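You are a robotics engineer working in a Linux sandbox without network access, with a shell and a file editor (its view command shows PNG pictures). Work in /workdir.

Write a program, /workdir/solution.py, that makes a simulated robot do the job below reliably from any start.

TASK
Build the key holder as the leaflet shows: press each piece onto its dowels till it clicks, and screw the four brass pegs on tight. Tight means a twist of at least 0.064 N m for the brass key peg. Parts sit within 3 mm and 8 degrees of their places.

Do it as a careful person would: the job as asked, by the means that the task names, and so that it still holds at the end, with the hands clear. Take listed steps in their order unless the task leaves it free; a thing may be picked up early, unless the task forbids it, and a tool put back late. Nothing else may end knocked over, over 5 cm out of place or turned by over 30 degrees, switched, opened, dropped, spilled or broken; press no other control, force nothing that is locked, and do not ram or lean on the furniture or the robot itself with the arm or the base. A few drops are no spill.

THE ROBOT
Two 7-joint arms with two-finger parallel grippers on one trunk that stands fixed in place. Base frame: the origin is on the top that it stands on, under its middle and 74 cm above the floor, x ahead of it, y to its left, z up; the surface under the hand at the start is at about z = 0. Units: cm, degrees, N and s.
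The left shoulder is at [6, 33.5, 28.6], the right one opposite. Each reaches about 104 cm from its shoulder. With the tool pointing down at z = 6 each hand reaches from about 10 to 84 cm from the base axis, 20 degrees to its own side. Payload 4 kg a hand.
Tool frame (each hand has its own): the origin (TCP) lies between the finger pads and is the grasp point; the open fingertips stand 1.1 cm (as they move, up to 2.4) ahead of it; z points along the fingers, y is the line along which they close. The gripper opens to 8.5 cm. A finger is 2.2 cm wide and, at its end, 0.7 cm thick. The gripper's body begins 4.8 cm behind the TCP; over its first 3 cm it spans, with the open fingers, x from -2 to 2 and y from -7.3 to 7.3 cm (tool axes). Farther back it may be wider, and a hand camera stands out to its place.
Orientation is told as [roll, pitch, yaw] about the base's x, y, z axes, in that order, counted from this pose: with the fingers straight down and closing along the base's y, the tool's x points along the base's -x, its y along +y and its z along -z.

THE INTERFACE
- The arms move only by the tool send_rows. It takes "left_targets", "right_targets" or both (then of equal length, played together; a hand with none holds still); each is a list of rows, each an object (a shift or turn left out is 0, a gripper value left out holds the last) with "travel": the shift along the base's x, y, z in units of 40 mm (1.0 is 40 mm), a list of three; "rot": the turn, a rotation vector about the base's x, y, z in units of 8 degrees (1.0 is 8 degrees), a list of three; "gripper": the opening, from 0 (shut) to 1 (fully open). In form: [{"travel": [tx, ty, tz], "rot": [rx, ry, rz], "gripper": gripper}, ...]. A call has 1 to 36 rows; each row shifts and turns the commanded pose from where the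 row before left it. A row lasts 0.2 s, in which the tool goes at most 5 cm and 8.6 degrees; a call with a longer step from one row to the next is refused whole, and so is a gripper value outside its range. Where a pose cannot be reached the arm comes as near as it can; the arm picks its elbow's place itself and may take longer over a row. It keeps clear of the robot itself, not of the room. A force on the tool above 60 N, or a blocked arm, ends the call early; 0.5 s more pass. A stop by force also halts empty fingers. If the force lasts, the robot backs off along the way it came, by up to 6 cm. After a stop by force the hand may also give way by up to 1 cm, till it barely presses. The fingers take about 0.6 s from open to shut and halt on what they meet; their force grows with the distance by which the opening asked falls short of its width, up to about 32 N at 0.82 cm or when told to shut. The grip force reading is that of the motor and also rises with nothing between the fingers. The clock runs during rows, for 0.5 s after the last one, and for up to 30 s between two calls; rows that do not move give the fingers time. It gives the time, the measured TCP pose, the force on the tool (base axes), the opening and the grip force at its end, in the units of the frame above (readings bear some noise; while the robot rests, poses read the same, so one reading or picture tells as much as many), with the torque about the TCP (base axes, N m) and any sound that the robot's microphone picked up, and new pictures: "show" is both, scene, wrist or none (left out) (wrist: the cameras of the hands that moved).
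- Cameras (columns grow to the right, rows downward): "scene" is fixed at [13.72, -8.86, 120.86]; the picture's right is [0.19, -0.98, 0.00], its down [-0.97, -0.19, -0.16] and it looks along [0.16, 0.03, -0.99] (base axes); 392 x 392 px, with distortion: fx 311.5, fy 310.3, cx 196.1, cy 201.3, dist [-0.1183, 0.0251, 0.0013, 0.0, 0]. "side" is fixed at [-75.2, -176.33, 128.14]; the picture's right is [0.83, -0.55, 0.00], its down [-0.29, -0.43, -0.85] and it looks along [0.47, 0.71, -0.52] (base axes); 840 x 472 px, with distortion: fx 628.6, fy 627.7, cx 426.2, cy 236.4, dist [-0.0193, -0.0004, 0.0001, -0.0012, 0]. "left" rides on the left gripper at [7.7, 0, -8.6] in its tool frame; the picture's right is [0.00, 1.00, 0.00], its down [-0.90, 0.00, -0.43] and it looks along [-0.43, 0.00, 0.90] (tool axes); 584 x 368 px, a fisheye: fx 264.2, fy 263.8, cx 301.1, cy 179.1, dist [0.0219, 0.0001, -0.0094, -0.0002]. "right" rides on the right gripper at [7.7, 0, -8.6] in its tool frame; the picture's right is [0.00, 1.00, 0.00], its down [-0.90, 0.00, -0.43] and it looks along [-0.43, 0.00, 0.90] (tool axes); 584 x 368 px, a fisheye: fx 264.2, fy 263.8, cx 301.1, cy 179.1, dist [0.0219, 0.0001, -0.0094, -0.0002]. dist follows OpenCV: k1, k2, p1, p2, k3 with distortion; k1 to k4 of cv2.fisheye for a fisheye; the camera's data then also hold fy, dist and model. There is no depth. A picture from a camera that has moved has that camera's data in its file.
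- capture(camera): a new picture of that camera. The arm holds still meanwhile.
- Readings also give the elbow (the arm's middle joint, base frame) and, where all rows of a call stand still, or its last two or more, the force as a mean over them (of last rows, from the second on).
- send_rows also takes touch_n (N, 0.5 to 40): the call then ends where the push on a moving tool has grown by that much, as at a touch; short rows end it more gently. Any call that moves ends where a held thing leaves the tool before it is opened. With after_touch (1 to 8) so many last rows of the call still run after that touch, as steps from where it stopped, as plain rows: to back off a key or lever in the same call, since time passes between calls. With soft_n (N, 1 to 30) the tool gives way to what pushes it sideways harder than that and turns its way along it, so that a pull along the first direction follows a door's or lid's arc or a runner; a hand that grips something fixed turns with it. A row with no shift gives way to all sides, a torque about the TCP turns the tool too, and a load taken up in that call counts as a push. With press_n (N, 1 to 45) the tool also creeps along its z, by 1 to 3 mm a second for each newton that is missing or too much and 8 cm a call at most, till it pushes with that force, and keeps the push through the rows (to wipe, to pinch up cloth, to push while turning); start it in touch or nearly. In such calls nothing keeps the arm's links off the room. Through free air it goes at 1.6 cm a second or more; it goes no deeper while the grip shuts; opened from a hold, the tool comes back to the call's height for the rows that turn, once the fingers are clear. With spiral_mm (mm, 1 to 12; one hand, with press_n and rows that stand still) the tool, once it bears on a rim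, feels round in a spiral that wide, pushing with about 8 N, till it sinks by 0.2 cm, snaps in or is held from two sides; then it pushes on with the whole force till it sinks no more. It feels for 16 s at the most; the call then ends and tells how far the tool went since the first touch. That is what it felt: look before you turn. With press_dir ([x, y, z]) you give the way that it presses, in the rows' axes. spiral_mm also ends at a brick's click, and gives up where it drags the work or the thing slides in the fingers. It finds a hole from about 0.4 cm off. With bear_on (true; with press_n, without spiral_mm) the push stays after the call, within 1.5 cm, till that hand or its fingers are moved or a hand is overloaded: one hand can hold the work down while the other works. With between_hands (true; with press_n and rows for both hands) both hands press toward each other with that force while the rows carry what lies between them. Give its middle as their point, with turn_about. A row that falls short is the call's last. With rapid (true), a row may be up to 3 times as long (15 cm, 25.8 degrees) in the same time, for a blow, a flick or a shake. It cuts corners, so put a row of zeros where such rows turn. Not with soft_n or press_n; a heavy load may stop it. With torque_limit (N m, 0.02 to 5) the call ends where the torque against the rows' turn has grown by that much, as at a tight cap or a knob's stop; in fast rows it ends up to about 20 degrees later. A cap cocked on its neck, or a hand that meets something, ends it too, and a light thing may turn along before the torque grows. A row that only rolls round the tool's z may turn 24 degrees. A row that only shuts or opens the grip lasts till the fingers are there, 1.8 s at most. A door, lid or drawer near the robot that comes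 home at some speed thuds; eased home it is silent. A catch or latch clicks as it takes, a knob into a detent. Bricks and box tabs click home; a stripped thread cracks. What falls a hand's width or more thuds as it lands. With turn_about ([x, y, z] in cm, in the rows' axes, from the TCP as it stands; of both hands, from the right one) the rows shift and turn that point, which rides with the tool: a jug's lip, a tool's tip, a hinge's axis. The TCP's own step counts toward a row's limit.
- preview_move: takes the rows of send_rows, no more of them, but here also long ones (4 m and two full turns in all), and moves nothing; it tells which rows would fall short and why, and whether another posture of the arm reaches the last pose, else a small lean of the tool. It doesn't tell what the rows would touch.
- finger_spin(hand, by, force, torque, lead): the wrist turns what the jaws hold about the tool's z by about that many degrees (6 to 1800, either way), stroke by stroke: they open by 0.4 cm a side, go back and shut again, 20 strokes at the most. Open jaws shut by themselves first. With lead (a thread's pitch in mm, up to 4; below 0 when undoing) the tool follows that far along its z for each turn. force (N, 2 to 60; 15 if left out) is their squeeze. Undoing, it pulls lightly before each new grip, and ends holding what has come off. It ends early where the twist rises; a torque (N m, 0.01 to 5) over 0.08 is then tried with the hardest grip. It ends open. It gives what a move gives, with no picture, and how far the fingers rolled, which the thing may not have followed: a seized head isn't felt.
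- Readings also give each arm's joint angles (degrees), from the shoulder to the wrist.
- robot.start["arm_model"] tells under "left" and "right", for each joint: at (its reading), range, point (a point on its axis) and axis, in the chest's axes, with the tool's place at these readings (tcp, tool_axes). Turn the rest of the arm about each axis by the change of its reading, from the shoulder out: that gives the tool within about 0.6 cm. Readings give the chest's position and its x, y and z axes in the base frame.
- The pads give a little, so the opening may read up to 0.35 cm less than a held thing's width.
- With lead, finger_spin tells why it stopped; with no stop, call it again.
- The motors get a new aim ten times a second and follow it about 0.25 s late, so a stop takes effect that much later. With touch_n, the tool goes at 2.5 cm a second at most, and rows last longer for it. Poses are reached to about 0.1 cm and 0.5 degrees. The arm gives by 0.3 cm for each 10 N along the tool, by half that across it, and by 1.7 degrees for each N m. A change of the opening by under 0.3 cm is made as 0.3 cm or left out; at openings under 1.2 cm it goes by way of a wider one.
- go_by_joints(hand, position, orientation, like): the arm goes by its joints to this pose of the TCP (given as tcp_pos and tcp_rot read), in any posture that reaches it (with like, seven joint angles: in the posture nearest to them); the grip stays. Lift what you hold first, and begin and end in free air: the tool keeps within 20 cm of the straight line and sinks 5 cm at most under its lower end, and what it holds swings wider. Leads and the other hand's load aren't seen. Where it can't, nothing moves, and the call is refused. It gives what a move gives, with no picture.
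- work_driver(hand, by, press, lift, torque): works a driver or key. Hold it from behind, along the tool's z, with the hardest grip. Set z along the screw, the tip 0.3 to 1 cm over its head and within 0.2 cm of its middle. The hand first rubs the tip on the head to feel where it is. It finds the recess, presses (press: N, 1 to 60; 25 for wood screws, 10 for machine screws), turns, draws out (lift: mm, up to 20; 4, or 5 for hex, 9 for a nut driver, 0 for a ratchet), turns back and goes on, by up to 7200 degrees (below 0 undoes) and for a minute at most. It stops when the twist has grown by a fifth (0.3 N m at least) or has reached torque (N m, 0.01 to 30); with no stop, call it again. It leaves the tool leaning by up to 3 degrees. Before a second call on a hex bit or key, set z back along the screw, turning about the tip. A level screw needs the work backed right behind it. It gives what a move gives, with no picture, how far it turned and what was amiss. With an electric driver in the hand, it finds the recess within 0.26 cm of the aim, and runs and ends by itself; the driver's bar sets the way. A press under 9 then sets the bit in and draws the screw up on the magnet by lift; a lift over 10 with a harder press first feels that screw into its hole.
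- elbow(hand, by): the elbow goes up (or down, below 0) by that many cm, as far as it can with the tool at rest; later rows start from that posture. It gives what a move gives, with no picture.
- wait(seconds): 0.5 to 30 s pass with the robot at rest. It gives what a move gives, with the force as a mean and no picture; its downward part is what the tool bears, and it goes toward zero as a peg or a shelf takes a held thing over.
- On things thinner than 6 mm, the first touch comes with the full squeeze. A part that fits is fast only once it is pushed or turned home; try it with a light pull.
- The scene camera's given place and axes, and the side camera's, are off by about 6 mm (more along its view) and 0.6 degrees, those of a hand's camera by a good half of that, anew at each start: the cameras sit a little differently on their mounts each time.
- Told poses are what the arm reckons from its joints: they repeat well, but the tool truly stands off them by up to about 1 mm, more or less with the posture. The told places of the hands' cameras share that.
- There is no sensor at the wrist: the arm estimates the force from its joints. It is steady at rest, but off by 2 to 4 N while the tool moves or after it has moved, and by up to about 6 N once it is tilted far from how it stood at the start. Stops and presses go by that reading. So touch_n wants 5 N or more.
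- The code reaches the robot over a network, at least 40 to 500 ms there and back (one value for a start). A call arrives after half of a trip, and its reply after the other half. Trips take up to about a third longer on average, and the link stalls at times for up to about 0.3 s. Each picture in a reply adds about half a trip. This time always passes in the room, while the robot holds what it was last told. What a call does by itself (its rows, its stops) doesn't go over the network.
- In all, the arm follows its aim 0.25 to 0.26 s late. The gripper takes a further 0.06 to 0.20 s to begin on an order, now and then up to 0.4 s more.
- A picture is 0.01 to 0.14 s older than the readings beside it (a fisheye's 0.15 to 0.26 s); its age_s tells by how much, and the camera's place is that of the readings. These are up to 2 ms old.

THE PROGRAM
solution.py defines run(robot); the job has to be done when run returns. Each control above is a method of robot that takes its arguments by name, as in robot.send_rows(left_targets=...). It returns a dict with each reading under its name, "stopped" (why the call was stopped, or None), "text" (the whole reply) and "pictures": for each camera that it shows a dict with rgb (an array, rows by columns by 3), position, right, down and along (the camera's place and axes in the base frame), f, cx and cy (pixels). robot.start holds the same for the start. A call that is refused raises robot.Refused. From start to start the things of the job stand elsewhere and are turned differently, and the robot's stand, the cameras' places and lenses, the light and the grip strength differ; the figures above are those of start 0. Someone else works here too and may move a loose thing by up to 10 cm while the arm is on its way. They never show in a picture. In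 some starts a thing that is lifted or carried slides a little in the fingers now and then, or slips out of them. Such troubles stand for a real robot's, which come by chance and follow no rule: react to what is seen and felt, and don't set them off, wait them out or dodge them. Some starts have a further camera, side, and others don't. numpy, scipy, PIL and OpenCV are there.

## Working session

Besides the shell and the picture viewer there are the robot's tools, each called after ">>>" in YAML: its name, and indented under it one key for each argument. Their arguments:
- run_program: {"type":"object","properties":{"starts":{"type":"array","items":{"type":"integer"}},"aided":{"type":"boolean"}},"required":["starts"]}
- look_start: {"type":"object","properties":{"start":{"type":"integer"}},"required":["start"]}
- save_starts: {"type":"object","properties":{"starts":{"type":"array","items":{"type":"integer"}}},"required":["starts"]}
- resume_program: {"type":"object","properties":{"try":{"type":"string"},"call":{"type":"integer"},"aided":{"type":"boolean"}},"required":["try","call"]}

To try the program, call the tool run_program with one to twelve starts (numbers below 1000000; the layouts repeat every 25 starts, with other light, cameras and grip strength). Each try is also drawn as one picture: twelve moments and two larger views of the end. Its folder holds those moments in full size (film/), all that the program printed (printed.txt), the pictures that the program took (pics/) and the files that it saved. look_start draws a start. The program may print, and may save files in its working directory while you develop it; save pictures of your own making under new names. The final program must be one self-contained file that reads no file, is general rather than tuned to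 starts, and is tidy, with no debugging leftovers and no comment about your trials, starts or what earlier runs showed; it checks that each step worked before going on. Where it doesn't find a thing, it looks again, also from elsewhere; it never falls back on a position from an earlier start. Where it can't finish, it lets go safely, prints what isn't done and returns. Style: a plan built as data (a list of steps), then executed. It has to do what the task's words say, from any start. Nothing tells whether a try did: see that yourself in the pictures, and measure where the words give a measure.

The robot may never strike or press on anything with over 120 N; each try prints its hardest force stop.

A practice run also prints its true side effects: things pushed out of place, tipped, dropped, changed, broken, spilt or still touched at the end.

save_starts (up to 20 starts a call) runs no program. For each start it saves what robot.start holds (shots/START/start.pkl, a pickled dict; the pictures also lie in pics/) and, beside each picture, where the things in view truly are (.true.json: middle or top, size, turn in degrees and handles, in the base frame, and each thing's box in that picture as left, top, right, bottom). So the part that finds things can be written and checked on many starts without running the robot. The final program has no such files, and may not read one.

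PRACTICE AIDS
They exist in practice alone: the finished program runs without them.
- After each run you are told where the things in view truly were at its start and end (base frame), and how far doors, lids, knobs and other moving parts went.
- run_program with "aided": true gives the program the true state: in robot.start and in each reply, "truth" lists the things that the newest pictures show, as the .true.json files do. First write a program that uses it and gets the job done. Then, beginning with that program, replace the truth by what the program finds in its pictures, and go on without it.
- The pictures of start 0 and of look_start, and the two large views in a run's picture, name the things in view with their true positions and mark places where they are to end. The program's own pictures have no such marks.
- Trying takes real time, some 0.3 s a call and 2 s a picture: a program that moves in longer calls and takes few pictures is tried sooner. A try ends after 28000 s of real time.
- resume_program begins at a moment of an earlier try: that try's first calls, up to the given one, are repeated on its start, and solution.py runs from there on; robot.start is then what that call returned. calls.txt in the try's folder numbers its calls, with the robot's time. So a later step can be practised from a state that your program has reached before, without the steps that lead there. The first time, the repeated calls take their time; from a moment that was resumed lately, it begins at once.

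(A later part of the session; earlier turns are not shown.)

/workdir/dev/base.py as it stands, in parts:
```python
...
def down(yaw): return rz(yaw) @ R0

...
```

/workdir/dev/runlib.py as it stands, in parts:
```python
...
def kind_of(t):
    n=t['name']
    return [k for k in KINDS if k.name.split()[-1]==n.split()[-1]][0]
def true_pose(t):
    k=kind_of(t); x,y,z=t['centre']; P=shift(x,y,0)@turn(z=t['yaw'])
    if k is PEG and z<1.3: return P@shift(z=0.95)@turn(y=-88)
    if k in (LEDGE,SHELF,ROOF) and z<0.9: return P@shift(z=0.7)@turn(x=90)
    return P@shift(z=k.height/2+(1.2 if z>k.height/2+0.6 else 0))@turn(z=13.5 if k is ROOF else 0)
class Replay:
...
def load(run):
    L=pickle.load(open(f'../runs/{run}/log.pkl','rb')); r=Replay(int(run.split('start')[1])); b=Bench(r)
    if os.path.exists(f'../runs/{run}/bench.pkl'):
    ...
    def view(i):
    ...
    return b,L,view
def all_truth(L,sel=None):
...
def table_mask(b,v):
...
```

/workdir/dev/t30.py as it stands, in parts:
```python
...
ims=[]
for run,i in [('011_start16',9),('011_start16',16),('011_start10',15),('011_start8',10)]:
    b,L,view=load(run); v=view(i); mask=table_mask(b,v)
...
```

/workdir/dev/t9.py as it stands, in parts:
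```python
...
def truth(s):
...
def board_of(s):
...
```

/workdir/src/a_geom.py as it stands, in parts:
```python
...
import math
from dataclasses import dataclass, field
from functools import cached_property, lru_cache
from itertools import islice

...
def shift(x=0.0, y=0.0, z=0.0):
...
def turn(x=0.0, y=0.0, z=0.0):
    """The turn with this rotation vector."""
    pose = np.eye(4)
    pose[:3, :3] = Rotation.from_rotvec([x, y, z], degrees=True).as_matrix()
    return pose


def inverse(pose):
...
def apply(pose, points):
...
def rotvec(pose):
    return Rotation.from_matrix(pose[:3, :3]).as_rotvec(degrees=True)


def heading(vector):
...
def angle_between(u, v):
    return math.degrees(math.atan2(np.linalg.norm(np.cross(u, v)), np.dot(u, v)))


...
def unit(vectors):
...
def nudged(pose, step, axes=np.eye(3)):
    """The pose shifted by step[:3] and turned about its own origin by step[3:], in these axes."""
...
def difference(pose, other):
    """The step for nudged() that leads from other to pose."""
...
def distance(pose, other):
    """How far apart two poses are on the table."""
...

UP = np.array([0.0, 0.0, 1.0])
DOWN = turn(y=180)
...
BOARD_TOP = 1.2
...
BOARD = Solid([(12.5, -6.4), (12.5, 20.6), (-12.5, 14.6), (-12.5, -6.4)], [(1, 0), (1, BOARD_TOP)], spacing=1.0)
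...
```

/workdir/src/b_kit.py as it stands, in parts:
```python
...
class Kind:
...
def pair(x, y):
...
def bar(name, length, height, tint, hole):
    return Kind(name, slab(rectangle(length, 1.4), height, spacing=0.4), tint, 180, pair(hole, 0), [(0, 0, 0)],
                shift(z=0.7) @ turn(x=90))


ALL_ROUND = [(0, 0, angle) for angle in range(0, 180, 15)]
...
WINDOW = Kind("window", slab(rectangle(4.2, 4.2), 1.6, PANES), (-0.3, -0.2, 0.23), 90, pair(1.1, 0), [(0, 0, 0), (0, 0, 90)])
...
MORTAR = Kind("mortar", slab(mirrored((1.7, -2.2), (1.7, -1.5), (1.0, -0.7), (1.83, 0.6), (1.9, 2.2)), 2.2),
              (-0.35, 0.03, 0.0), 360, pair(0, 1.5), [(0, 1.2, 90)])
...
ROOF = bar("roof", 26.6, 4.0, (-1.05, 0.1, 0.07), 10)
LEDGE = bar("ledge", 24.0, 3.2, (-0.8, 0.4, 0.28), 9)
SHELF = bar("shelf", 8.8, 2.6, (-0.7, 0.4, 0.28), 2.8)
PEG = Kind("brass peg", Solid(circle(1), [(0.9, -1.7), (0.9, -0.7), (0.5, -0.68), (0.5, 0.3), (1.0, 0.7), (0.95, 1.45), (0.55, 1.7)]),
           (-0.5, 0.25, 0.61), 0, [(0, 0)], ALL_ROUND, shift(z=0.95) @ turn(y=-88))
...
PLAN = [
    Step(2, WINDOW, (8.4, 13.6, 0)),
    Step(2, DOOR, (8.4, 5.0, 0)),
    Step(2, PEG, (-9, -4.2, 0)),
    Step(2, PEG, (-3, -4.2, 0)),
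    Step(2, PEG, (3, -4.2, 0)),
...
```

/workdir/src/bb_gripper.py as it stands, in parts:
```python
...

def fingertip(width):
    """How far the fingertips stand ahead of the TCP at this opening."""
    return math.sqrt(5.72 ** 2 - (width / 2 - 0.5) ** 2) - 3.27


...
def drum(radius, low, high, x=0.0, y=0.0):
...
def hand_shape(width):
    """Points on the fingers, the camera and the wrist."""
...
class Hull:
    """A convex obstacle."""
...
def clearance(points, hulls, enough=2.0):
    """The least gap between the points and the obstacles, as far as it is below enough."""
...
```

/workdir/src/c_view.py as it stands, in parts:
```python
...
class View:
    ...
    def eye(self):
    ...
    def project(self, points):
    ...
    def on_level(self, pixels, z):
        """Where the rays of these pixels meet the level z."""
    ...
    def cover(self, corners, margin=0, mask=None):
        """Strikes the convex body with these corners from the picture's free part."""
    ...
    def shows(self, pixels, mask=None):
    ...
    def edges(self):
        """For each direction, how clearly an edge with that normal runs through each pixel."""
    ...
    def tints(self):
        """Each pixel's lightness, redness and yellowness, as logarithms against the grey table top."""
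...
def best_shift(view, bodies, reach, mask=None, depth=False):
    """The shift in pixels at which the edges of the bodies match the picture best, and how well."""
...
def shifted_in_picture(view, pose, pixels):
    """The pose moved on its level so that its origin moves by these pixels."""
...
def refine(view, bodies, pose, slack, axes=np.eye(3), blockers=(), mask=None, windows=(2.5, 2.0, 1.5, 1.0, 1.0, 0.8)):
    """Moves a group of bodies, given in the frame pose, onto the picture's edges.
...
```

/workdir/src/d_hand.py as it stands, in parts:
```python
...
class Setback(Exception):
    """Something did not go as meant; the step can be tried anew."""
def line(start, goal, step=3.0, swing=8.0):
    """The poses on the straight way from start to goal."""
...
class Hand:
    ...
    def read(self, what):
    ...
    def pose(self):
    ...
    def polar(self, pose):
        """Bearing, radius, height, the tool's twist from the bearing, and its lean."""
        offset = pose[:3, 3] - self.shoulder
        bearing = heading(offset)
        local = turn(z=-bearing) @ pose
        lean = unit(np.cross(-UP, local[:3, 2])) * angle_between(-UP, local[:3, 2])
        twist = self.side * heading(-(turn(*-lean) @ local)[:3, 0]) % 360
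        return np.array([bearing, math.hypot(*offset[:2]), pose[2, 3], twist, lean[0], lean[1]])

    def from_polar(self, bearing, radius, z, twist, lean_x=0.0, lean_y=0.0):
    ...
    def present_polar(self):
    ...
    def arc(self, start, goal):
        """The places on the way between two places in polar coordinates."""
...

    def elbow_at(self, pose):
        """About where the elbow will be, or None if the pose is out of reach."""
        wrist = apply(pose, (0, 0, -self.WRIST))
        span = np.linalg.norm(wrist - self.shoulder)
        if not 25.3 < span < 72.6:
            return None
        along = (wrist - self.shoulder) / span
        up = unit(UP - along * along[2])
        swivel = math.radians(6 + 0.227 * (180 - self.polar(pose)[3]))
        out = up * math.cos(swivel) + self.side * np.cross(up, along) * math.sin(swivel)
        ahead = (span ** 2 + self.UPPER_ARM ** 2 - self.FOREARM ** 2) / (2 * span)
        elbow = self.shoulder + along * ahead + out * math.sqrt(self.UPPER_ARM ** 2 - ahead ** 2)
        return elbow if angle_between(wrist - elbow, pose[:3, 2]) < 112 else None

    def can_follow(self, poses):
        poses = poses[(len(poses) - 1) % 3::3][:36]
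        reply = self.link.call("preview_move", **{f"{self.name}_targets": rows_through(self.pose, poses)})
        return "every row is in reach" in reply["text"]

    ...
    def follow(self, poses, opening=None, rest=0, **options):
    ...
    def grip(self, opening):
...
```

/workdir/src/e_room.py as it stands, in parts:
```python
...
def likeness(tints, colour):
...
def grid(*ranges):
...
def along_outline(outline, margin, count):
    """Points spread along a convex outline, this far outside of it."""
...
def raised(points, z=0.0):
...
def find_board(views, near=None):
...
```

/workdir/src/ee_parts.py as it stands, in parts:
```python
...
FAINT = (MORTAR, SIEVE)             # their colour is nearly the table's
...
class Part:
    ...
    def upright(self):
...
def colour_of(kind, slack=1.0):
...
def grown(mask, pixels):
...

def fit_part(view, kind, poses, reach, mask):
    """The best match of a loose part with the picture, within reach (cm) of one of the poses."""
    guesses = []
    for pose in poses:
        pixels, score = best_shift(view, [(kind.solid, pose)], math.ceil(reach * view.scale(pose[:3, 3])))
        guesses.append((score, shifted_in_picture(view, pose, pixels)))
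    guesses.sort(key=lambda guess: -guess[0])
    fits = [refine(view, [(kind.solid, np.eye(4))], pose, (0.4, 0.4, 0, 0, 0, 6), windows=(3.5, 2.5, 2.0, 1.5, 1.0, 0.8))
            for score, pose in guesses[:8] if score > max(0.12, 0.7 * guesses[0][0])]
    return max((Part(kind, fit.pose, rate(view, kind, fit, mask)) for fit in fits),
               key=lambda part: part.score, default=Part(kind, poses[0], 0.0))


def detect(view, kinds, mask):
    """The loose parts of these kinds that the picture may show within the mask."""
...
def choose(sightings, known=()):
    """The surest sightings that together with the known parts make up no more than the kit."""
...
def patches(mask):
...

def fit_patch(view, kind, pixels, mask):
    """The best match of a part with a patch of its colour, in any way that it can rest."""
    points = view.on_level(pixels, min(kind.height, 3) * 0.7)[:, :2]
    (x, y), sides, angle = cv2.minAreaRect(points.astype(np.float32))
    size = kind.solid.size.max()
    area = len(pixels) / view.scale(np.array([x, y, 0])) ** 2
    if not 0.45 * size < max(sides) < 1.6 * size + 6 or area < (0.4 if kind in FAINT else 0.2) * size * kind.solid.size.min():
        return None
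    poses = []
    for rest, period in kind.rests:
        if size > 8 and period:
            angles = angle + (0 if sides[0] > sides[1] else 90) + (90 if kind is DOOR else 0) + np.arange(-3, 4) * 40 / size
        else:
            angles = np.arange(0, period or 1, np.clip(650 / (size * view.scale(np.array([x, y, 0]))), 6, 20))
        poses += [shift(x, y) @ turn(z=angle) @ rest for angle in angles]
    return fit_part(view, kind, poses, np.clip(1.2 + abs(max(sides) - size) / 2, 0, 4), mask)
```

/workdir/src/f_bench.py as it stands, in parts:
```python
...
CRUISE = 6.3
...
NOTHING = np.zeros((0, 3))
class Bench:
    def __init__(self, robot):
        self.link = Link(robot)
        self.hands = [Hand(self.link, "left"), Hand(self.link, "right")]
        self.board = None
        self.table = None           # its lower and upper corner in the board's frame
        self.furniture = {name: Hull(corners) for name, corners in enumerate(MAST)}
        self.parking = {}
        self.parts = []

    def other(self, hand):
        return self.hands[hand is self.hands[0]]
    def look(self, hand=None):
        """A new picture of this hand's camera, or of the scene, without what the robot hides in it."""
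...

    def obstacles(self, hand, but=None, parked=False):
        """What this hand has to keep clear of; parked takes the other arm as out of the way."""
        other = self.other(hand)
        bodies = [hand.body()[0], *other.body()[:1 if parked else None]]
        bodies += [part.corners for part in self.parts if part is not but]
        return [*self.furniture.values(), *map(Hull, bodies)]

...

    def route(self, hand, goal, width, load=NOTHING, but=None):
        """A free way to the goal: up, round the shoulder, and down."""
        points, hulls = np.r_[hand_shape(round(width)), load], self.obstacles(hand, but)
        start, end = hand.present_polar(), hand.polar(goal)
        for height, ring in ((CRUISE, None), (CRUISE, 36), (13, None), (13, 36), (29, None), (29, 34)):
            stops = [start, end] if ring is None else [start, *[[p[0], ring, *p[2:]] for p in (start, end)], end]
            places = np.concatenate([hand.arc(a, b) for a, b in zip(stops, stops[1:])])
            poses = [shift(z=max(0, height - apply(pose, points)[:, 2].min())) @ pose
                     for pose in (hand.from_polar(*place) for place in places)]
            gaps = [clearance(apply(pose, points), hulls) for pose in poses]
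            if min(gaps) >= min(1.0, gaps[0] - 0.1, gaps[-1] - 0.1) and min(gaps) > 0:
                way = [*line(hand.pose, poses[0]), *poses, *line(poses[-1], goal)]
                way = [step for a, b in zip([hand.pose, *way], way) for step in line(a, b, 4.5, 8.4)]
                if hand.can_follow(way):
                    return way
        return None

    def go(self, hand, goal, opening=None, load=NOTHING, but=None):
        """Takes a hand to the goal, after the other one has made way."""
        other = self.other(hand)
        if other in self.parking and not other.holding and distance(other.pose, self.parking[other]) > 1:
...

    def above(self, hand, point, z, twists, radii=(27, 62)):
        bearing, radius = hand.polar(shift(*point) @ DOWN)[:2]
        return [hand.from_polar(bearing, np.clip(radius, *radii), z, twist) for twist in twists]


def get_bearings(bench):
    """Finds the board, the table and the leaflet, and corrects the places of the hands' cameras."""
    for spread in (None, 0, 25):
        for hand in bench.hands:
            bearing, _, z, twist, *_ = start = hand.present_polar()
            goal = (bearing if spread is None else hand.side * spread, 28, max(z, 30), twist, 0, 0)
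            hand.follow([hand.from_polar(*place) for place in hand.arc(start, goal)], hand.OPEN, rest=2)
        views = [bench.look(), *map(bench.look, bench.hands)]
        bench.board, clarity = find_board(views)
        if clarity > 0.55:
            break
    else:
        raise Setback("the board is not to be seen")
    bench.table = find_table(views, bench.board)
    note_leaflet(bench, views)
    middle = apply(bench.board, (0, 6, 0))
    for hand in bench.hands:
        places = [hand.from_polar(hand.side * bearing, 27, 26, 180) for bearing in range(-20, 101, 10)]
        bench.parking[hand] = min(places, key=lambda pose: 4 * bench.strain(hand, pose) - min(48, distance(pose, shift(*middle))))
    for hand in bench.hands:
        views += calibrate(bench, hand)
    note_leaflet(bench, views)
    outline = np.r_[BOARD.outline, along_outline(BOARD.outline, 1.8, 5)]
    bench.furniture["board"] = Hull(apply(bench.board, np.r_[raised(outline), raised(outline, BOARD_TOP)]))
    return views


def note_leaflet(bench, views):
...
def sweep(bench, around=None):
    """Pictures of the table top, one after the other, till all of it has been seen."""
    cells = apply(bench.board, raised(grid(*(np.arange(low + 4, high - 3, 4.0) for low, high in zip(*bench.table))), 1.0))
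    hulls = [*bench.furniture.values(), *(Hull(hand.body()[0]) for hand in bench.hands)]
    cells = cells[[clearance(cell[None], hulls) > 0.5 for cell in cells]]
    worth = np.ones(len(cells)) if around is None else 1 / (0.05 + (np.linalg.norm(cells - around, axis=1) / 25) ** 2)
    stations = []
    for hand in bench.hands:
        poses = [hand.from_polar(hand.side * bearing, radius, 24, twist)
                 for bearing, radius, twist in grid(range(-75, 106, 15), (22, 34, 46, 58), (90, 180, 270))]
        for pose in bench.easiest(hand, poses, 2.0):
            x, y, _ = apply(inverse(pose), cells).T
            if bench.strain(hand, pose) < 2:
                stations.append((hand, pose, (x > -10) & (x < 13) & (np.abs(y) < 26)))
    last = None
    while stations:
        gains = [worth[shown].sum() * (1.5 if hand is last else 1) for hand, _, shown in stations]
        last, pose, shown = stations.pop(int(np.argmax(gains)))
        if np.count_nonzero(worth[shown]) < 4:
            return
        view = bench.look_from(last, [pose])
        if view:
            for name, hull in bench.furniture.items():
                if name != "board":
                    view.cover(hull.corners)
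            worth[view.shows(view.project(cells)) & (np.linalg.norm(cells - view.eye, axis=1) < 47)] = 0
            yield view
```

```bash
cd /workdir/dev; cat > t31.py <<'EOF'
from runlib import *
b,L,view=load('011_start16'); v=view(9); mask=table_mask(b,v)
t=[t for t in all_truth(L) if 'mortar' in t['name']][0]; P=true_pose(t); k=MORTAR
smooth = cv2.GaussianBlur(v.tints, (0, 0), 1.5)
grain = cv2.cornerMinEigenVal(np.ascontiguousarray(smooth[..., 0]), 21)
c=(mask > 0) & (likeness(smooth, colour_of(MORTAR, 1.25)) > 0.5)&(grain > 5e-4) & ~grown(np.linalg.norm(smooth[..., 1:], axis=2) > 0.2, 10)
for p in patches(c):
    pts=v.on_level(p,1.5)[:,:2]; r=cv2.minAreaRect(pts.astype(np.float32))
    if math.dist(r[0],P[:2,3])<4:
        print(r,P[:2,3],t['yaw'])
        for a in range(-52,308,20):
            Q=shift(*r[0],1.1)@turn(z=a); px,s=best_shift(v,[(k.solid,Q)],24); Q=shifted_in_picture(v,Q,px); f=refine(v,[(k.solid,np.eye(4))],Q,(.4,.4,0,0,0,6),windows=(3.5, 2.5, 2.0, 1.5, 1.0, 0.8)); print(a,px,'%.2f'%s,Q[:2,3],'%.2f'%f.support,f.pose[:2,3],round(heading(f.pose[:3,0])))
EOF
python t31.py
```

```text
((27.341461181640625, 45.95654296875), (7.950516223907471, 7.07697057723999), 54.1672477722168) [27.1 45.4] -32.0
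-52 [-4. -1.] 0.31 [26.813 45.982] 0.33 [26.869 45.61 ] -47
-32 [-2.  4.] 0.56 [27.193 45.431] 0.66 [27.148 45.573] -32
-12 [-2.  1.] 0.38 [27.116 45.79 ] 0.30 [27.271 45.635] -12
8 [11.  8.] 0.28 [28.91  45.273] 0.20 [28.809 45.262] 13
28 [23. -9.] 0.29 [29.899 47.569] 0.21 [30.211 47.725] 29
48 [3. 1.] 0.34 [27.742 45.909] 0.30 [27.691 46.014] 50
68 [-3.  4.] 0.39 [27.066 45.407] 0.37 [27.071 45.814] 70
88 [ 8. -3.] 0.44 [28.254 46.503] 0.38 [28.135 46.216] 90
108 [ 7. -5.] 0.40 [28.078 46.716] 0.35 [28.076 46.566] 109
128 [ 5. -9.] 0.36 [27.725 47.143] 0.32 [27.866 47.111] 134
148 [-6.  6.] 0.39 [26.736 45.095] 0.39 [26.721 45.303] 148
168 [-1.  6.] 0.30 [27.369 45.215] 0.30 [27.346 45.211] 163
188 [12. -8.] 0.31 [28.608 47.188] 0.19 [28.549 47.132] -173
208 [  3. -10.] 0.37 [27.451 47.215] 0.32 [27.162 46.785] -148
228 [-4.  2.] 0.34 [26.889 45.623] 0.34 [26.74  45.777] -125
248 [-2. -1.] 0.36 [27.065 46.029] 0.37 [26.961 45.971] -117
268 [ 1. -8.] 0.30 [27.256 46.932] 0.32 [27.329 47.087] -92
288 [  7. -13.] 0.31 [27.862 47.661] 0.23 [27.746 47.751] -72
```

```bash
cd /workdir; python - <<'EOF'
s=open('src/a_geom.py').read()
s=s.replace("    pose[:3, :3] = Rotation.from_rotvec([x, y, z], degrees=True).as_matrix()\n","    pose[:3, :3] = cv2.Rodrigues(np.radians(np.array([x, y, z], float)))[0]\n")
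s=s.replace("    return Rotation.from_matrix(pose[:3, :3]).as_rotvec(degrees=True)\n","    return np.degrees(cv2.Rodrigues(np.ascontiguousarray(pose[:3, :3]))[0].ravel())\n")
s=s.replace("    return math.degrees(math.atan2(np.linalg.norm(np.cross(u, v)), np.dot(u, v)))\n","    return math.degrees(math.acos(np.clip(np.dot(u, v) / math.sqrt(np.dot(u, u) * np.dot(v, v)), -1, 1)))\n")
s=s.replace('''UP = np.array([0.0, 0.0, 1.0])''','''def spun(pose, angle):
    """The pose turned about the vertical through its origin."""
    return nudged(pose, np.array([0, 0, 0, 0, 0, angle]))


UP = np.array([0.0, 0.0, 1.0])''')
open('src/a_geom.py','w').write(s)

s=open('src/d_hand.py').read()
s=s.replace("lean = unit(np.cross(-UP, local[:3, 2])) * angle_between(-UP, local[:3, 2])","lean = unit(np.array([local[1, 2], -local[0, 2], 0])) * angle_between(-UP, local[:3, 2])")
a=s.index('    def elbow_at'); b=s.index('    def can_follow')
s=s[:a]+'''    def elbow_at(self, pose):
        """About where the elbow will be, or None if the pose is out of reach.

        Poses with the upper arm near the vertical count as out of reach: the shoulder would flip.
        """
        reach = apply(pose, (0, 0, -self.WRIST)) - self.shoulder
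        span = np.linalg.norm(reach)
        if not 25.3 < span < 72.4:
            return None
        ahead = (span ** 2 + self.UPPER_ARM ** 2 - self.FOREARM ** 2) / (2 * span)
        rise = math.degrees(math.asin(reach[2] / span))
        if rise + math.degrees(math.acos(ahead / self.UPPER_ARM)) > 80:
            return None
        swivel = self.side * (6 + 0.227 * (180 - self.polar(pose)[3]))
        elbow = apply(turn(z=heading(reach)) @ turn(y=-rise) @ turn(x=-swivel), (ahead, 0, math.sqrt(self.UPPER_ARM ** 2 - ahead ** 2)))
        return self.shoulder + elbow if angle_between(reach - elbow, pose[:3, 2]) < 112 else None

'''+s[b:]
open('src/d_hand.py','w').write(s)

s=open('src/ee_parts.py').read()
a=s.index('def fit_patch')
s=s[:a]+'''def fit_patch(view, kind, pixels, mask):
    """The best match of a part with a patch of its colour."""
    points = view.on_level(pixels, min(kind.height, 3) * 0.7)[:, :2]
    (x, y), sides, angle = cv2.minAreaRect(points.astype(np.float32))
    size = kind.solid.size.max()
    area = len(pixels) / view.scale(np.array([x, y, 0])) ** 2
    if not 0.45 * size < max(sides) < 1.6 * size + 6 or area < (0.4 if kind in FAINT else 0.2) * size * kind.solid.size.min():
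        return None
    place = shift(x, y) @ turn(z=angle if sides[0] > sides[1] else angle + 90)
    return fit_part(view, kind, place, np.clip(1.2 + abs(max(sides) - size) / 2, 0, 4), mask)
'''
a=s.index('def fit_part'); b=s.index('    guesses.sort(')
s=s[:a]+'''def fit_part(view, kind, place, reach, mask):
    """The best match of a loose part within reach of a place, in any way that it can rest.

    A bar is taken to lie about along the place's x.
    """
    scale = view.scale(place[:3, 3])
    step = min(12, 320 / (kind.solid.size.max() * scale))
    guesses = []
    for rest, period in kind.rests:
        for angle in step * np.arange(-4, 5) if kind in BARS else np.arange(0, period or 1, step):
            pose = place @ turn(z=angle) @ rest
            pixels, score = best_shift(view, [(kind.solid, pose)], math.ceil(reach * scale))
            guesses.append((score, shifted_in_picture(view, pose, pixels)))
'''+s[b:]
s=s.replace("default=Part(kind, poses[0], 0.0))","default=Part(kind, place, 0.0))")
open('src/ee_parts.py','w').write(s)
s=open('src/b_kit.py').read()
s=s.replace('PEG = Kind("brass peg"','BARS = (ROOF, LEDGE, SHELF)\nPEG = Kind("brass peg"')
s=s.replace("180, pair(hole, 0), [(0, 0, 0)],","180, pair(hole, 0), [(x, 0, 0) for x in (0, -2.2, 2.2)],")
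open('src/b_kit.py','w').write(s)

s=open('src/f_bench.py').read()
a=s.index('    def route('); b=s.index('    def go(')
s=s[:a]+'''    def route(self, hand, goal, width, load=NOTHING, but=None):
        """A free way to the goal: up, round the shoulder, and down."""
        points, hulls = np.r_[hand_shape(math.ceil(width)), load], self.obstacles(hand, but)
        start, end = hand.present_polar(), hand.polar(goal)
        for height, ring in ((CRUISE, None), (CRUISE, 34), (CRUISE, 44), (12.5, None), (12.5, 34), (12.5, 44), (29, 44)):
            stops = [start, end] if ring is None else [start, *[[p[0], ring, *p[2:]] for p in (start, end)], end]
            places = np.concatenate([hand.arc(a, b) for a, b in zip(stops, stops[1:])])
            poses = [shift(z=max(0, height - apply(pose, points)[:, 2].min())) @ pose
                     for pose in (hand.from_polar(*place) for place in places)]
            if any(hand.elbow_at(pose) is None for pose in poses if distance(pose, hand.pose) > 8):
                continue
            gaps = [clearance(apply(pose, points), hulls) for pose in poses]
            if min(gaps) >= min(1.0, gaps[0] - 0.1, gaps[-1] - 0.1) and min(gaps) > 0:
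                way = [*line(hand.pose, poses[0]), *poses, *line(poses[-1], goal)]
                way = [step for a, b in zip([hand.pose, *way], way) for step in line(a, b, 4.5, 8.4)]
                if hand.can_follow(way):
                    return way
        return None

'''+s[b:]
a=s.index('    for spread in (None, 0, 25):'); b=s.index('    bench.table = find_table')
s=s[:a]+'''    views = []
    for bearing in (None, 0, 25):
        for hand in bench.hands if bearing is not None else ():
            start = hand.present_polar()
            near = (start[0], 35, 19, start[3], 0, 0)
            places = np.r_[hand.arc(start, near), hand.arc(near, (hand.side * bearing, *near[1:]))]
            hand.follow([hand.from_polar(*place) for place in places], hand.OPEN, rest=2)
        views += [bench.look(), *map(bench.look, bench.hands)]
        bench.board, clarity = find_board(views)
        if clarity > 0.6:
            break
    if clarity < 0.45:
        raise Setback("the board is not to be seen")
'''+s[b:]
s=s.replace("hand.from_polar(hand.side * bearing, 27, 26, 180) for bearing in range(-20, 101, 10)","hand.from_polar(hand.side * bearing, 30, 15, 180) for bearing in range(-20, 101, 10)")
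s=s.replace("def above(self, hand, point, z, twists, radii=(27, 62)):","def above(self, hand, point, z, twists):").replace("np.clip(radius, *radii), z","np.clip(radius, 17 + 0.85 * z, 62), z")
s=s.replace('''        poses = [hand.from_polar(hand.side * bearing, radius, 24, twist)
                 for bearing, radius, twist in grid(range(-75, 106, 15), (22, 34, 46, 58), (90, 180, 270))]
''','''        poses = [hand.from_polar(hand.side * bearing, radius, min(24, radius - 14), twist)
                 for bearing, radius, twist in grid(range(-90, 91, 15), (30, 38, 48, 58), (90, 180, 270))]
''')
s=s.replace('''            x, y, _ = apply(inverse(pose), cells).T
            if bench.strain(hand, pose) < 2:
                stations.append((hand, pose, (x > -10) & (x < 13) & (np.abs(y) < 26)))
''','''            x, y, z = (apply(inverse(pose), cells) - CAMERA).T
            if bench.strain(hand, pose) < 2:
                stations.append((hand, pose, (x > -0.55 * z) & (x < 0.17 * z) & (np.abs(y) < 0.85 * z)))
''')
s=s.replace('''            for name, hull in bench.furniture.items():
                if name != "board":
                    view.cover(hull.corners)
            worth[view.shows(view.project(cells)) & (np.linalg.norm(cells - view.eye, axis=1) < 47)] = 0
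''','''            worth[view.shows(view.project(cells), bench.bare_top(view, 47))] = 0
''')
s=s.replace('''    def obstacles(self''','''    def bare_top(self, view, reach=52):
        """The mask of the table top within reach of the camera, without the furniture and the fitted parts."""
        points = view.on_level(view.pixels, 0)
        flat = apply(inverse(self.board), points)[..., :2]
        within = ((flat > self.table[0] + 1) & (flat < self.table[1] - 1)).all(axis=2)
        mask = view.free * within * (np.linalg.norm(points - view.eye, axis=2) < reach)
        for body in [*self.furniture.values(), *(part for part in self.parts if part.step)]:
            view.cover(body.corners, 0, mask)
        return mask

    def obstacles(self''')
s+='''

def survey(bench):
    """Finds the parts, and takes note of whatever else stands on the table."""
    views = [(view, bench.bare_top(view)) for view in sweep(bench)]
    kinds = list(dict.fromkeys(step.kind for step in PLAN))
    bench.parts = choose([part for view, mask in views for part in detect(view, kinds, mask)])
    for view, mask in views:
        for part in bench.parts:
            view.cover(part.corners, 6, mask)
        for patch in patches((mask > 0) & (np.linalg.norm(view.tints[..., 1:], axis=2) > 0.5)):
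            (x, y), sides, _ = cv2.minAreaRect(view.on_level(patch, 4)[:, :2].astype(np.float32))
            if min(sides) > 4.5:
                bench.furniture[round(x / 8), round(y / 8)] = Hull(drum(5.5, 0, 10, x, y))


def search(bench, kind, around):
    """Looks for a missing part, beginning round this point."""
    sightings, known = [], len(bench.parts)
    for view in sweep(bench, around):
        for part in detect(view, [kind], bench.bare_top(view)):
            part.score *= 0.75 ** sum(kind is other.kind and distance(part.pose, other.pose) < 2 for other in bench.doubted)
            sightings.append(part)
        if any(part.score > 0.6 for part in choose(sightings, bench.parts)[known:]):
            break
    bench.parts = choose(sightings, bench.parts)
    if len(bench.parts) == known:
        raise Setback(f"the {kind.name} is not to be seen")
'''
s=s.replace("        self.parts = []\n","        self.parts = []\n        self.doubted = []           # sightings that a closer look did not bear out\n")
open('src/f_bench.py','w').write(s)
s=open('src/bb_gripper.py').read()
s=s.replace("def fingertip(width):","CAMERA = np.array([7.7, 0.0, -8.6])\n\n\ndef fingertip(width):")
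open('src/bb_gripper.py','w').write(s)
EOF
cat > src/g_plan.py <<'EOF'


# ---------------------------------------------------------------------------------------------
# Choosing a grip, and where to take a part with it
# ---------------------------------------------------------------------------------------------

SLACK = 0.6                         # by how much the fingers open to let go among neighbours
LEANS = (0, 12, -12, 22, -22, 32, -32, 42, 52)


@dataclass(eq=False)
class Move:
    """One hand takes a part as it rests, and brings it to the target."""
    hand: Hand
    grip: np.ndarray                # the tool's pose in the part's frame
    width: float
    opening: float
    cost: float
    aim: str = None                 # "fit", "set down" or "hand over"
    target: np.ndarray = None


def pinch(part, centre, yaw, lean, low):
    """The tool's pose and opening for a grip round this point, with the fingertips at the height low.

    A lean above zero tips the hand away from its camera.
    """
    frame = shift(*centre) @ turn(z=yaw)
    outline = apply(inverse(frame) @ part.pose, part.kind.solid.edges[:, :3])
    across = outline[np.abs(outline[:, 0]) < 1.15, 1]
    width = np.ptp(across)
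    sine, cosine, rise = abs(math.sin(math.radians(lean))), math.cos(math.radians(lean)), centre[2] - low
    wide = min(rise * cosine / max(sine, 1e-6), (2.2 - rise * sine) / cosine)
    side = -1 if lean < 0 else 1
    corner = shift(side * (wide - rise * sine / cosine) / 2, (across.min() + across.max()) / 2, -rise)
    return frame @ corner @ DOWN @ turn(y=lean) @ shift(1.1 * side, 0, -fingertip(width)), width


def holds(part, spare):
    """The middle, the yaw and the drawback of each way to hold a part; spare ones only serve to shift it."""
    kind, pose = part.kind, part.pose
    if kind is PEG and not part.upright:
        return [(apply(pose, (0, 0, 0.85)), heading(pose[:3, 2]), 0)]
    ways = [(x, y, angle, 0.6 * abs(x)) for x, y, angle in kind.holds]
    if spare and kind.holds is not ALL_ROUND:
        x, y, angle = kind.holds[0]
        if kind.solid.size.max() < 7:
            ways.append((0, 0, angle + 90, 1.5))
        else:
            ways += [(*apply(turn(z=angle), (along, 0, 0))[:2], angle, 1.8) for along in (-3.1, 3.1)]
    return [(apply(pose, (x, y, 0)), heading(pose[:3, 0]) + angle, cost) for x, y, angle, cost in ways]


class Planner:
    """Finds the next move for a part on the way to its place."""

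    def __init__(self, bench, part, step):
        self.bench, self.part, self.step = bench, part, step
        pins = [Hull(apply(bench.board @ pose, pin.corners)) for other in PLAN if other is not step for pin, pose in other.pins]
        self.hulls = {hand: bench.obstacles(hand, part, parked=True) + pins for hand in bench.hands}
        self.known = {}

    def cost(self, hand, pose, opening, room, extra=()):
        """How awkward and how tight it is to come down to a pose; infinite without this much room."""
        key = (hand, opening, room, len(extra), np.round(pose, 2).tobytes())
        if key not in self.known:
            cost = max(self.bench.strain(hand, pose), self.bench.strain(hand, shift(z=CRUISE) @ pose) - 1)
            if cost < math.inf:
                points = apply(pose, hand_shape(math.ceil(opening * 5) / 5))
                gap = clearance(points, self.hulls[hand])
                free = gap >= room and points[:, 2].min() > 0.15 and clearance(points, extra) > 0.1
                free = free and all(clearance(points + (0, 0, z), self.hulls[hand]) >= room for z in (3, CRUISE))
                cost = cost + max(0, 2 - gap / (2 * room)) if free else math.inf
            self.known[key] = cost
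        return self.known[key]

    def picks(self, part, leans, lows, spare=False):
        """The ways to take a part, the best first."""
        moves, itself = [], [Hull(part.corners)]
        for (centre, yaw, drawback), flip, lean, low in product(holds(part, spare), (0, 180), leans, lows):
            pose, width = pinch(part, centre, yaw + flip, lean, low)
            bite = part.corners[:, 2].max() - low
            for hand in self.bench.hands:
                cost, margin = min((self.cost(hand, pose, width + margin, 0.3, itself) + 2.2 - margin, margin) for margin in (2.2, 1.1))
                away = difference(pose, hand.pose)
                cost += drawback + 3 * max(0, 1.2 - bite) + 0.3 * abs(bite - 1.5) + 0.8 * (max(math.hypot(*away[:2]) / 3, np.linalg.norm(away[3:]) / 12) > 1)
                if cost < math.inf:
                    moves.append(Move(hand, inverse(part.pose) @ pose, width, width + margin, cost))
        return sorted(moves, key=lambda move: move.cost)

    def seat_cost(self, hand, pose, width):
        """As cost(), at the part's place; a peg needs room for the turning hand."""
        turns = SCREW_SWING if self.step.kind is PEG else [0]
        return max(self.cost(hand, spun(pose, angle), width + SLACK + 0.4 * (self.step.kind is PEG), 0.12) for angle in turns)

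    def fittings(self, part):
        """Moves that take a standing part straight to its place."""
        kind = part.kind
        lows = [1.9] if kind is PEG else np.arange(max(0.35, kind.height - 2.25), kind.height - 0.6, 0.3)
        seats = [self.bench.board @ self.step.seat @ turn(z=angle) for angle in range(0, 360, kind.period or 15)]
        moves = []
        for move in self.picks(part, [0], lows) if part.upright else ():
            costs = [self.seat_cost(move.hand, seat @ move.grip, move.width) for seat in seats]
            cost = min(map(max, costs, np.roll(costs, 1))) if kind is WINDOW else min(costs)
            if cost < math.inf:
                moves.append(replace(move, aim="fit", cost=move.cost + cost, target=seats[int(np.argmin(costs))]))
        return sorted(moves, key=lambda move: move.cost)

    @cached_property
    def spots(self):
        """Free places on the table from which the part can be fitted, each with its drawback."""
        bench, seat = self.bench, self.bench.board @ self.step.seat
        cells = apply(bench.board, raised(grid(*(np.arange(low + 10, high - 9, 3.0) for low, high in zip(*bench.table))), 0.6))
        fitters = [hand for hand in bench.hands if 25.5 < hand.polar(seat)[1] < 71]
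        spots = []
        for cell in cells:
            stretch = min(abs(math.dist(cell[:2], hand.shoulder[:2]) - 44) for hand in fitters or bench.hands)
            gap = clearance(cell[None], self.hulls[bench.hands[0]], 9.0)
            if stretch < 20 and gap > 3.5:
                spots.append((0.03 * math.dist(cell, self.part.pose[:3, 3]) + 0.15 * max(0, stretch - 8) + 0.4 * (9 - gap), cell[:2]))
        spread = []
        for cost, spot in sorted(spots, key=lambda entry: entry[0]):
            if all(math.dist(spot, other) > 7 for _, other in spread):
                spread.append((cost, spot))
        return spread[:24]

    def settings(self, move, pose):
        """Ways to set the gripped part down with the tilt of this pose, the best first."""
        corners = self.part.kind.solid.edges[::3, :3]
        level = shift(z=-apply(pose, self.part.kind.solid.corners)[:, 2].min()) @ shift(*-pose[:2, 3]) @ pose
        options = [(drawback, shift(*spot) @ turn(z=yaw) @ level) for drawback, spot in self.spots for yaw in range(0, 360, 30)]
        rated = [(drawback + self.bench.strain(move.hand, target @ move.grip), drawback, target) for drawback, target in options]
        for strain, drawback, target in sorted(rated, key=lambda entry: entry[0]):
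            if strain < math.inf and clearance(apply(target, corners), self.hulls[move.hand], 3.0) > 2.2:
                cost = self.cost(move.hand, target @ move.grip, move.width + 1.6, 0.5)
                if cost < math.inf:
                    yield replace(move, aim="set down", cost=move.cost + drawback + cost, target=target)

    def showings(self, giver, grip):
        """Ways to hold out a bar, gripped across its height, to the other hand: its pose and that hand's grip."""
        end, height = np.sign(grip[0, 3]), self.part.kind.height
        other = shift(-2.3 * end, 0, height / 2 - 2.0 + fingertip(1.4)) @ turn(z=90 - 90 * end) @ DOWN
        taker = self.bench.other(giver)
        poses = [shift(x, y, 10.5) @ turn(z=yaw) @ turn(x=45) for x, y, yaw in grid(range(20, 51, 6), range(-20, 21, 10), range(0, 360, 20))]
        rated = [(self.bench.strain(giver, pose @ grip) + self.bench.strain(taker, pose @ other), pose) for pose in poses]
        for strain, pose in sorted(rated, key=lambda entry: entry[0]):
            if strain < math.inf and clearance(apply(pose, self.part.kind.solid.edges[:, :3]), self.hulls[giver]) >= 2:
                stances = [(giver, pose @ grip), (giver, pose @ grip @ shift(z=-5)), (taker, pose @ other), (taker, pose @ other @ shift(z=-5))]
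                if all(self.bench.strain(hand, stance) < math.inf and clearance(apply(stance, hand_shape(5)), self.hulls[hand]) >= 2
                       for hand, stance in stances):
                    yield pose, other

    def raisings(self, part):
        """Moves that bring a lying part upright."""
        if part.kind is PEG:
            for move in self.picks(part, (-20, -26, -32), [0.25]):
                if (part.pose @ move.grip)[:3, 2] @ part.pose[:3, 2] < 0:
                    standing = turn(*unit(np.cross(part.pose[:3, 2], UP)) * angle_between(part.pose[:3, 2], UP)) @ part.pose
                    yield from islice(self.settings(move, standing), 3)
        else:
            for move in self.picks(part, [0], [0.25], spare=True):
                if move.grip[0, 3] * move.grip[0, 0] > 3 and all(
                        next(self.showings(move.hand, turn(y=angle) @ move.grip), None) for angle in (0, 180)):
                    yield replace(move, aim="hand over")

    def advances(self, part):
        return iter(self.fittings(part) if part.upright else self.raisings(part))

    def moves(self):
        """The possible next moves, the best first: on toward the place, or else to where that can be done."""
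        part = self.part
        yield from islice(self.advances(part), 4)
        low = 0.3 if not part.upright else max(0.3, part.kind.height / 2 - 0.9)
        shifts = [shifting for move in self.picks(part, LEANS, [low], spare=True)[:5] for shifting in islice(self.settings(move, part.pose), 8)]
        for shifting in sorted(shifts, key=lambda move: move.cost):
            if next(self.advances(Part(part.kind, shifting.target)), None):
                yield shifting


SCREW_SWING = (-50, -25, 0, 25, 50)
EOF
sed -i 's/^from dataclasses import dataclass, field/from dataclasses import dataclass, replace/; s/^from itertools import islice/from itertools import islice, product/' src/a_geom.py
cd dev; cat > t32.py <<'EOF'
from runlib import *
import t9
def bench_of(s):
    r=Replay(s); b=Bench(r); b.board=t9.board_of(s); b.table=(np.array([-67,-34]),np.array([67,52]))
    V=[]
    for c,h in (('scene',None),('left',b.hands[0]),('right',b.hands[1])): r.pic=r.start['pictures'][c]; V.append(b.look(h))
    note_leaflet(b,V)
    outline = np.r_[BOARD.outline, along_outline(BOARD.outline, 1.8, 5)]
    b.furniture["board"] = Hull(apply(b.board, np.r_[raised(outline), raised(outline, BOARD_TOP)]))
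    b.furniture['mug']=Hull(apply(b.board,drum(6,0,10,-52,43.5)))
    b.parts=[Part(kind_of(t),true_pose(t)) for t in t9.truth(s)]
    return b
def desc(m,p):
    a=m.hand.polar(p.pose@m.grip); s='%s%s(r%.0f t%.0f l%.0f'%(m.aim[0].upper(),m.hand.name[0],a[1],a[3],np.linalg.norm(a[4:]))
    if m.target is not None: c=m.hand.polar(m.target@m.grip); s+='>t%.0f'%c[3]
    if m.aim=='fit': s+=' low%.2f x%.1f'%(m.grip[2,3]+p.kind.height/2-fingertip(m.width),m.grip[0,3])
    return s+' c%.0f)'%m.cost
if __name__=='__main__':
  for s in map(int,sys.argv[1:]):
    b=bench_of(s); print('layout',s)
    for step in PLAN:
        t0=time.time(); part=[p for p in b.parts if p.kind is step.kind and not p.step][0]; out=[]
        for _ in range(5):
            pl=Planner(b,part,step); m=next(pl.moves(),None)
            if m is None: out.append('!!!NONE at %s'%part.pose[:2,3]); break
            out.append(desc(m,part))
            if m.aim=='hand over':
                pose,g=next(pl.showings(m.hand,m.grip)); m=next(pl.settings(Move(b.other(m.hand),g,1.4,3,0),np.eye(4)),None)
                if m is None: out.append('!!!NOSET'); break
            part.pose=m.target
            if m.aim=='fit': break
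        part.pose=b.board@step.seat; part.step=step
        print('  %-10s %4.1fs'%(step.kind.name,time.time()-t0),' '.join(out),flush=True)
EOF
python t32.py 0 22
```

```text
layout 0
  window      0.1s Fr(r36 t213 l0>t212 low0.35 x0.0 c1)
  door        0.0s Fl(r41 t142 l0>t241 low0.35 x0.0 c1)
  brass peg   1.7s Sr(r33 t221 l20>t228 c8) !!!NONE at [ 37.302 -58.117]
  brass peg   1.7s Sr(r42 t294 l20>t229 c8) !!!NONE at [ 40.328 -55.143]
  brass peg   1.6s Sr(r19 t178 l20>t237 c8) !!!NONE at [ 43.302 -58.169]
  brass peg   2.0s Sr(r30 t144 l20>t117 c9) !!!NONE at [  1.696 -12.805]
  sieve       0.4s Fr(r40 t156 l0>t175 low0.35 x-0.0 c1)
  pestle      0.1s Fr(r63 t249 l0>t226 low0.65 x0.0 c1)
  pot         0.5s Sl(r18 t189 l22>t185 c5) Fl(r36 t185 l0>t138 low0.65 x-0.0 c1)
  mortar      0.5s Sr(r72 t171 l12>t176 c3) Fr(r49 t176 l0>t51 low0.65 x0.0 c3)
  stove       0.1s Fl(r37 t210 l0>t232 low0.65 x0.0 c1)
  roof        0.1s Fl(r64 t242 l0>t148 low1.75 x0.0 c2)
  ledge       2.9s !!!NONE at [34.5 15.8]
  shelf       0.9s Hl(r51 t253 l0 c3) Fr(r61 t176 l0>t140 low1.25 x2.2 c3)
  water jar   0.0s Fr(r54 t285 l0>t227 low0.65 x0.0 c2)
  cheese      2.0s Sl(r72 t138 l12>t205 c3) Fl(r52 t235 l0>t221 low0.35 x-0.0 c2)
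layout 22
  window      0.1s Fr(r37 t181 l0>t222 low0.35 x0.0 c1)
  door        0.4s Sl(r9 t292 l52>t234 c15) Fl(r37 t229 l0>t252 low0.35 x-0.0 c1)
  brass peg   1.6s Sr(r23 t233 l20>t242 c9) !!!NONE at [ 42.38  -49.248]
  brass peg   2.1s Sr(r22 t162 l12>t147 c3) Sr(r36 t326 l20>t240 c11) !!!NONE at [ 30.276 -61.143]
  brass peg   1.5s Sr(r18 t162 l20>t227 c8) !!!NONE at [ 39.354 -52.222]
  brass peg   2.4s Sl(r72 t191 l12>t123 c4) Sl(r49 t303 l20>t128 c9) !!!NONE at [ -8.382 -21.804]
  sieve       0.4s Fr(r26 t171 l0>t185 low0.35 x0.0 c3)
  pestle      0.1s Fr(r60 t151 l0>t238 low0.65 x0.0 c2)
  pot         0.1s Fl(r37 t136 l0>t151 low0.65 x-0.0 c1)
  mortar      0.1s Fl(r35 t139 l0>t249 low0.65 x-0.0 c1)
  stove       0.1s Fl(r36 t177 l0>t246 low0.65 x0.0 c1)
  roof        0.1s Fl(r60 t251 l0>t157 low1.75 x0.0 c2)
  ledge       2.6s !!!NONE at [16.1 13.5]
  shelf       0.8s Hr(r62 t154 l0 c3) Fl(r37 t187 l0>t147 low1.25 x0.0 c2)
  water jar   0.1s Fr(r41 t95 l0>t238 low0.65 x0.0 c1)
  cheese      0.5s Fr(r28 t185 l0>t242 low0.35 x0.0 c2)
```

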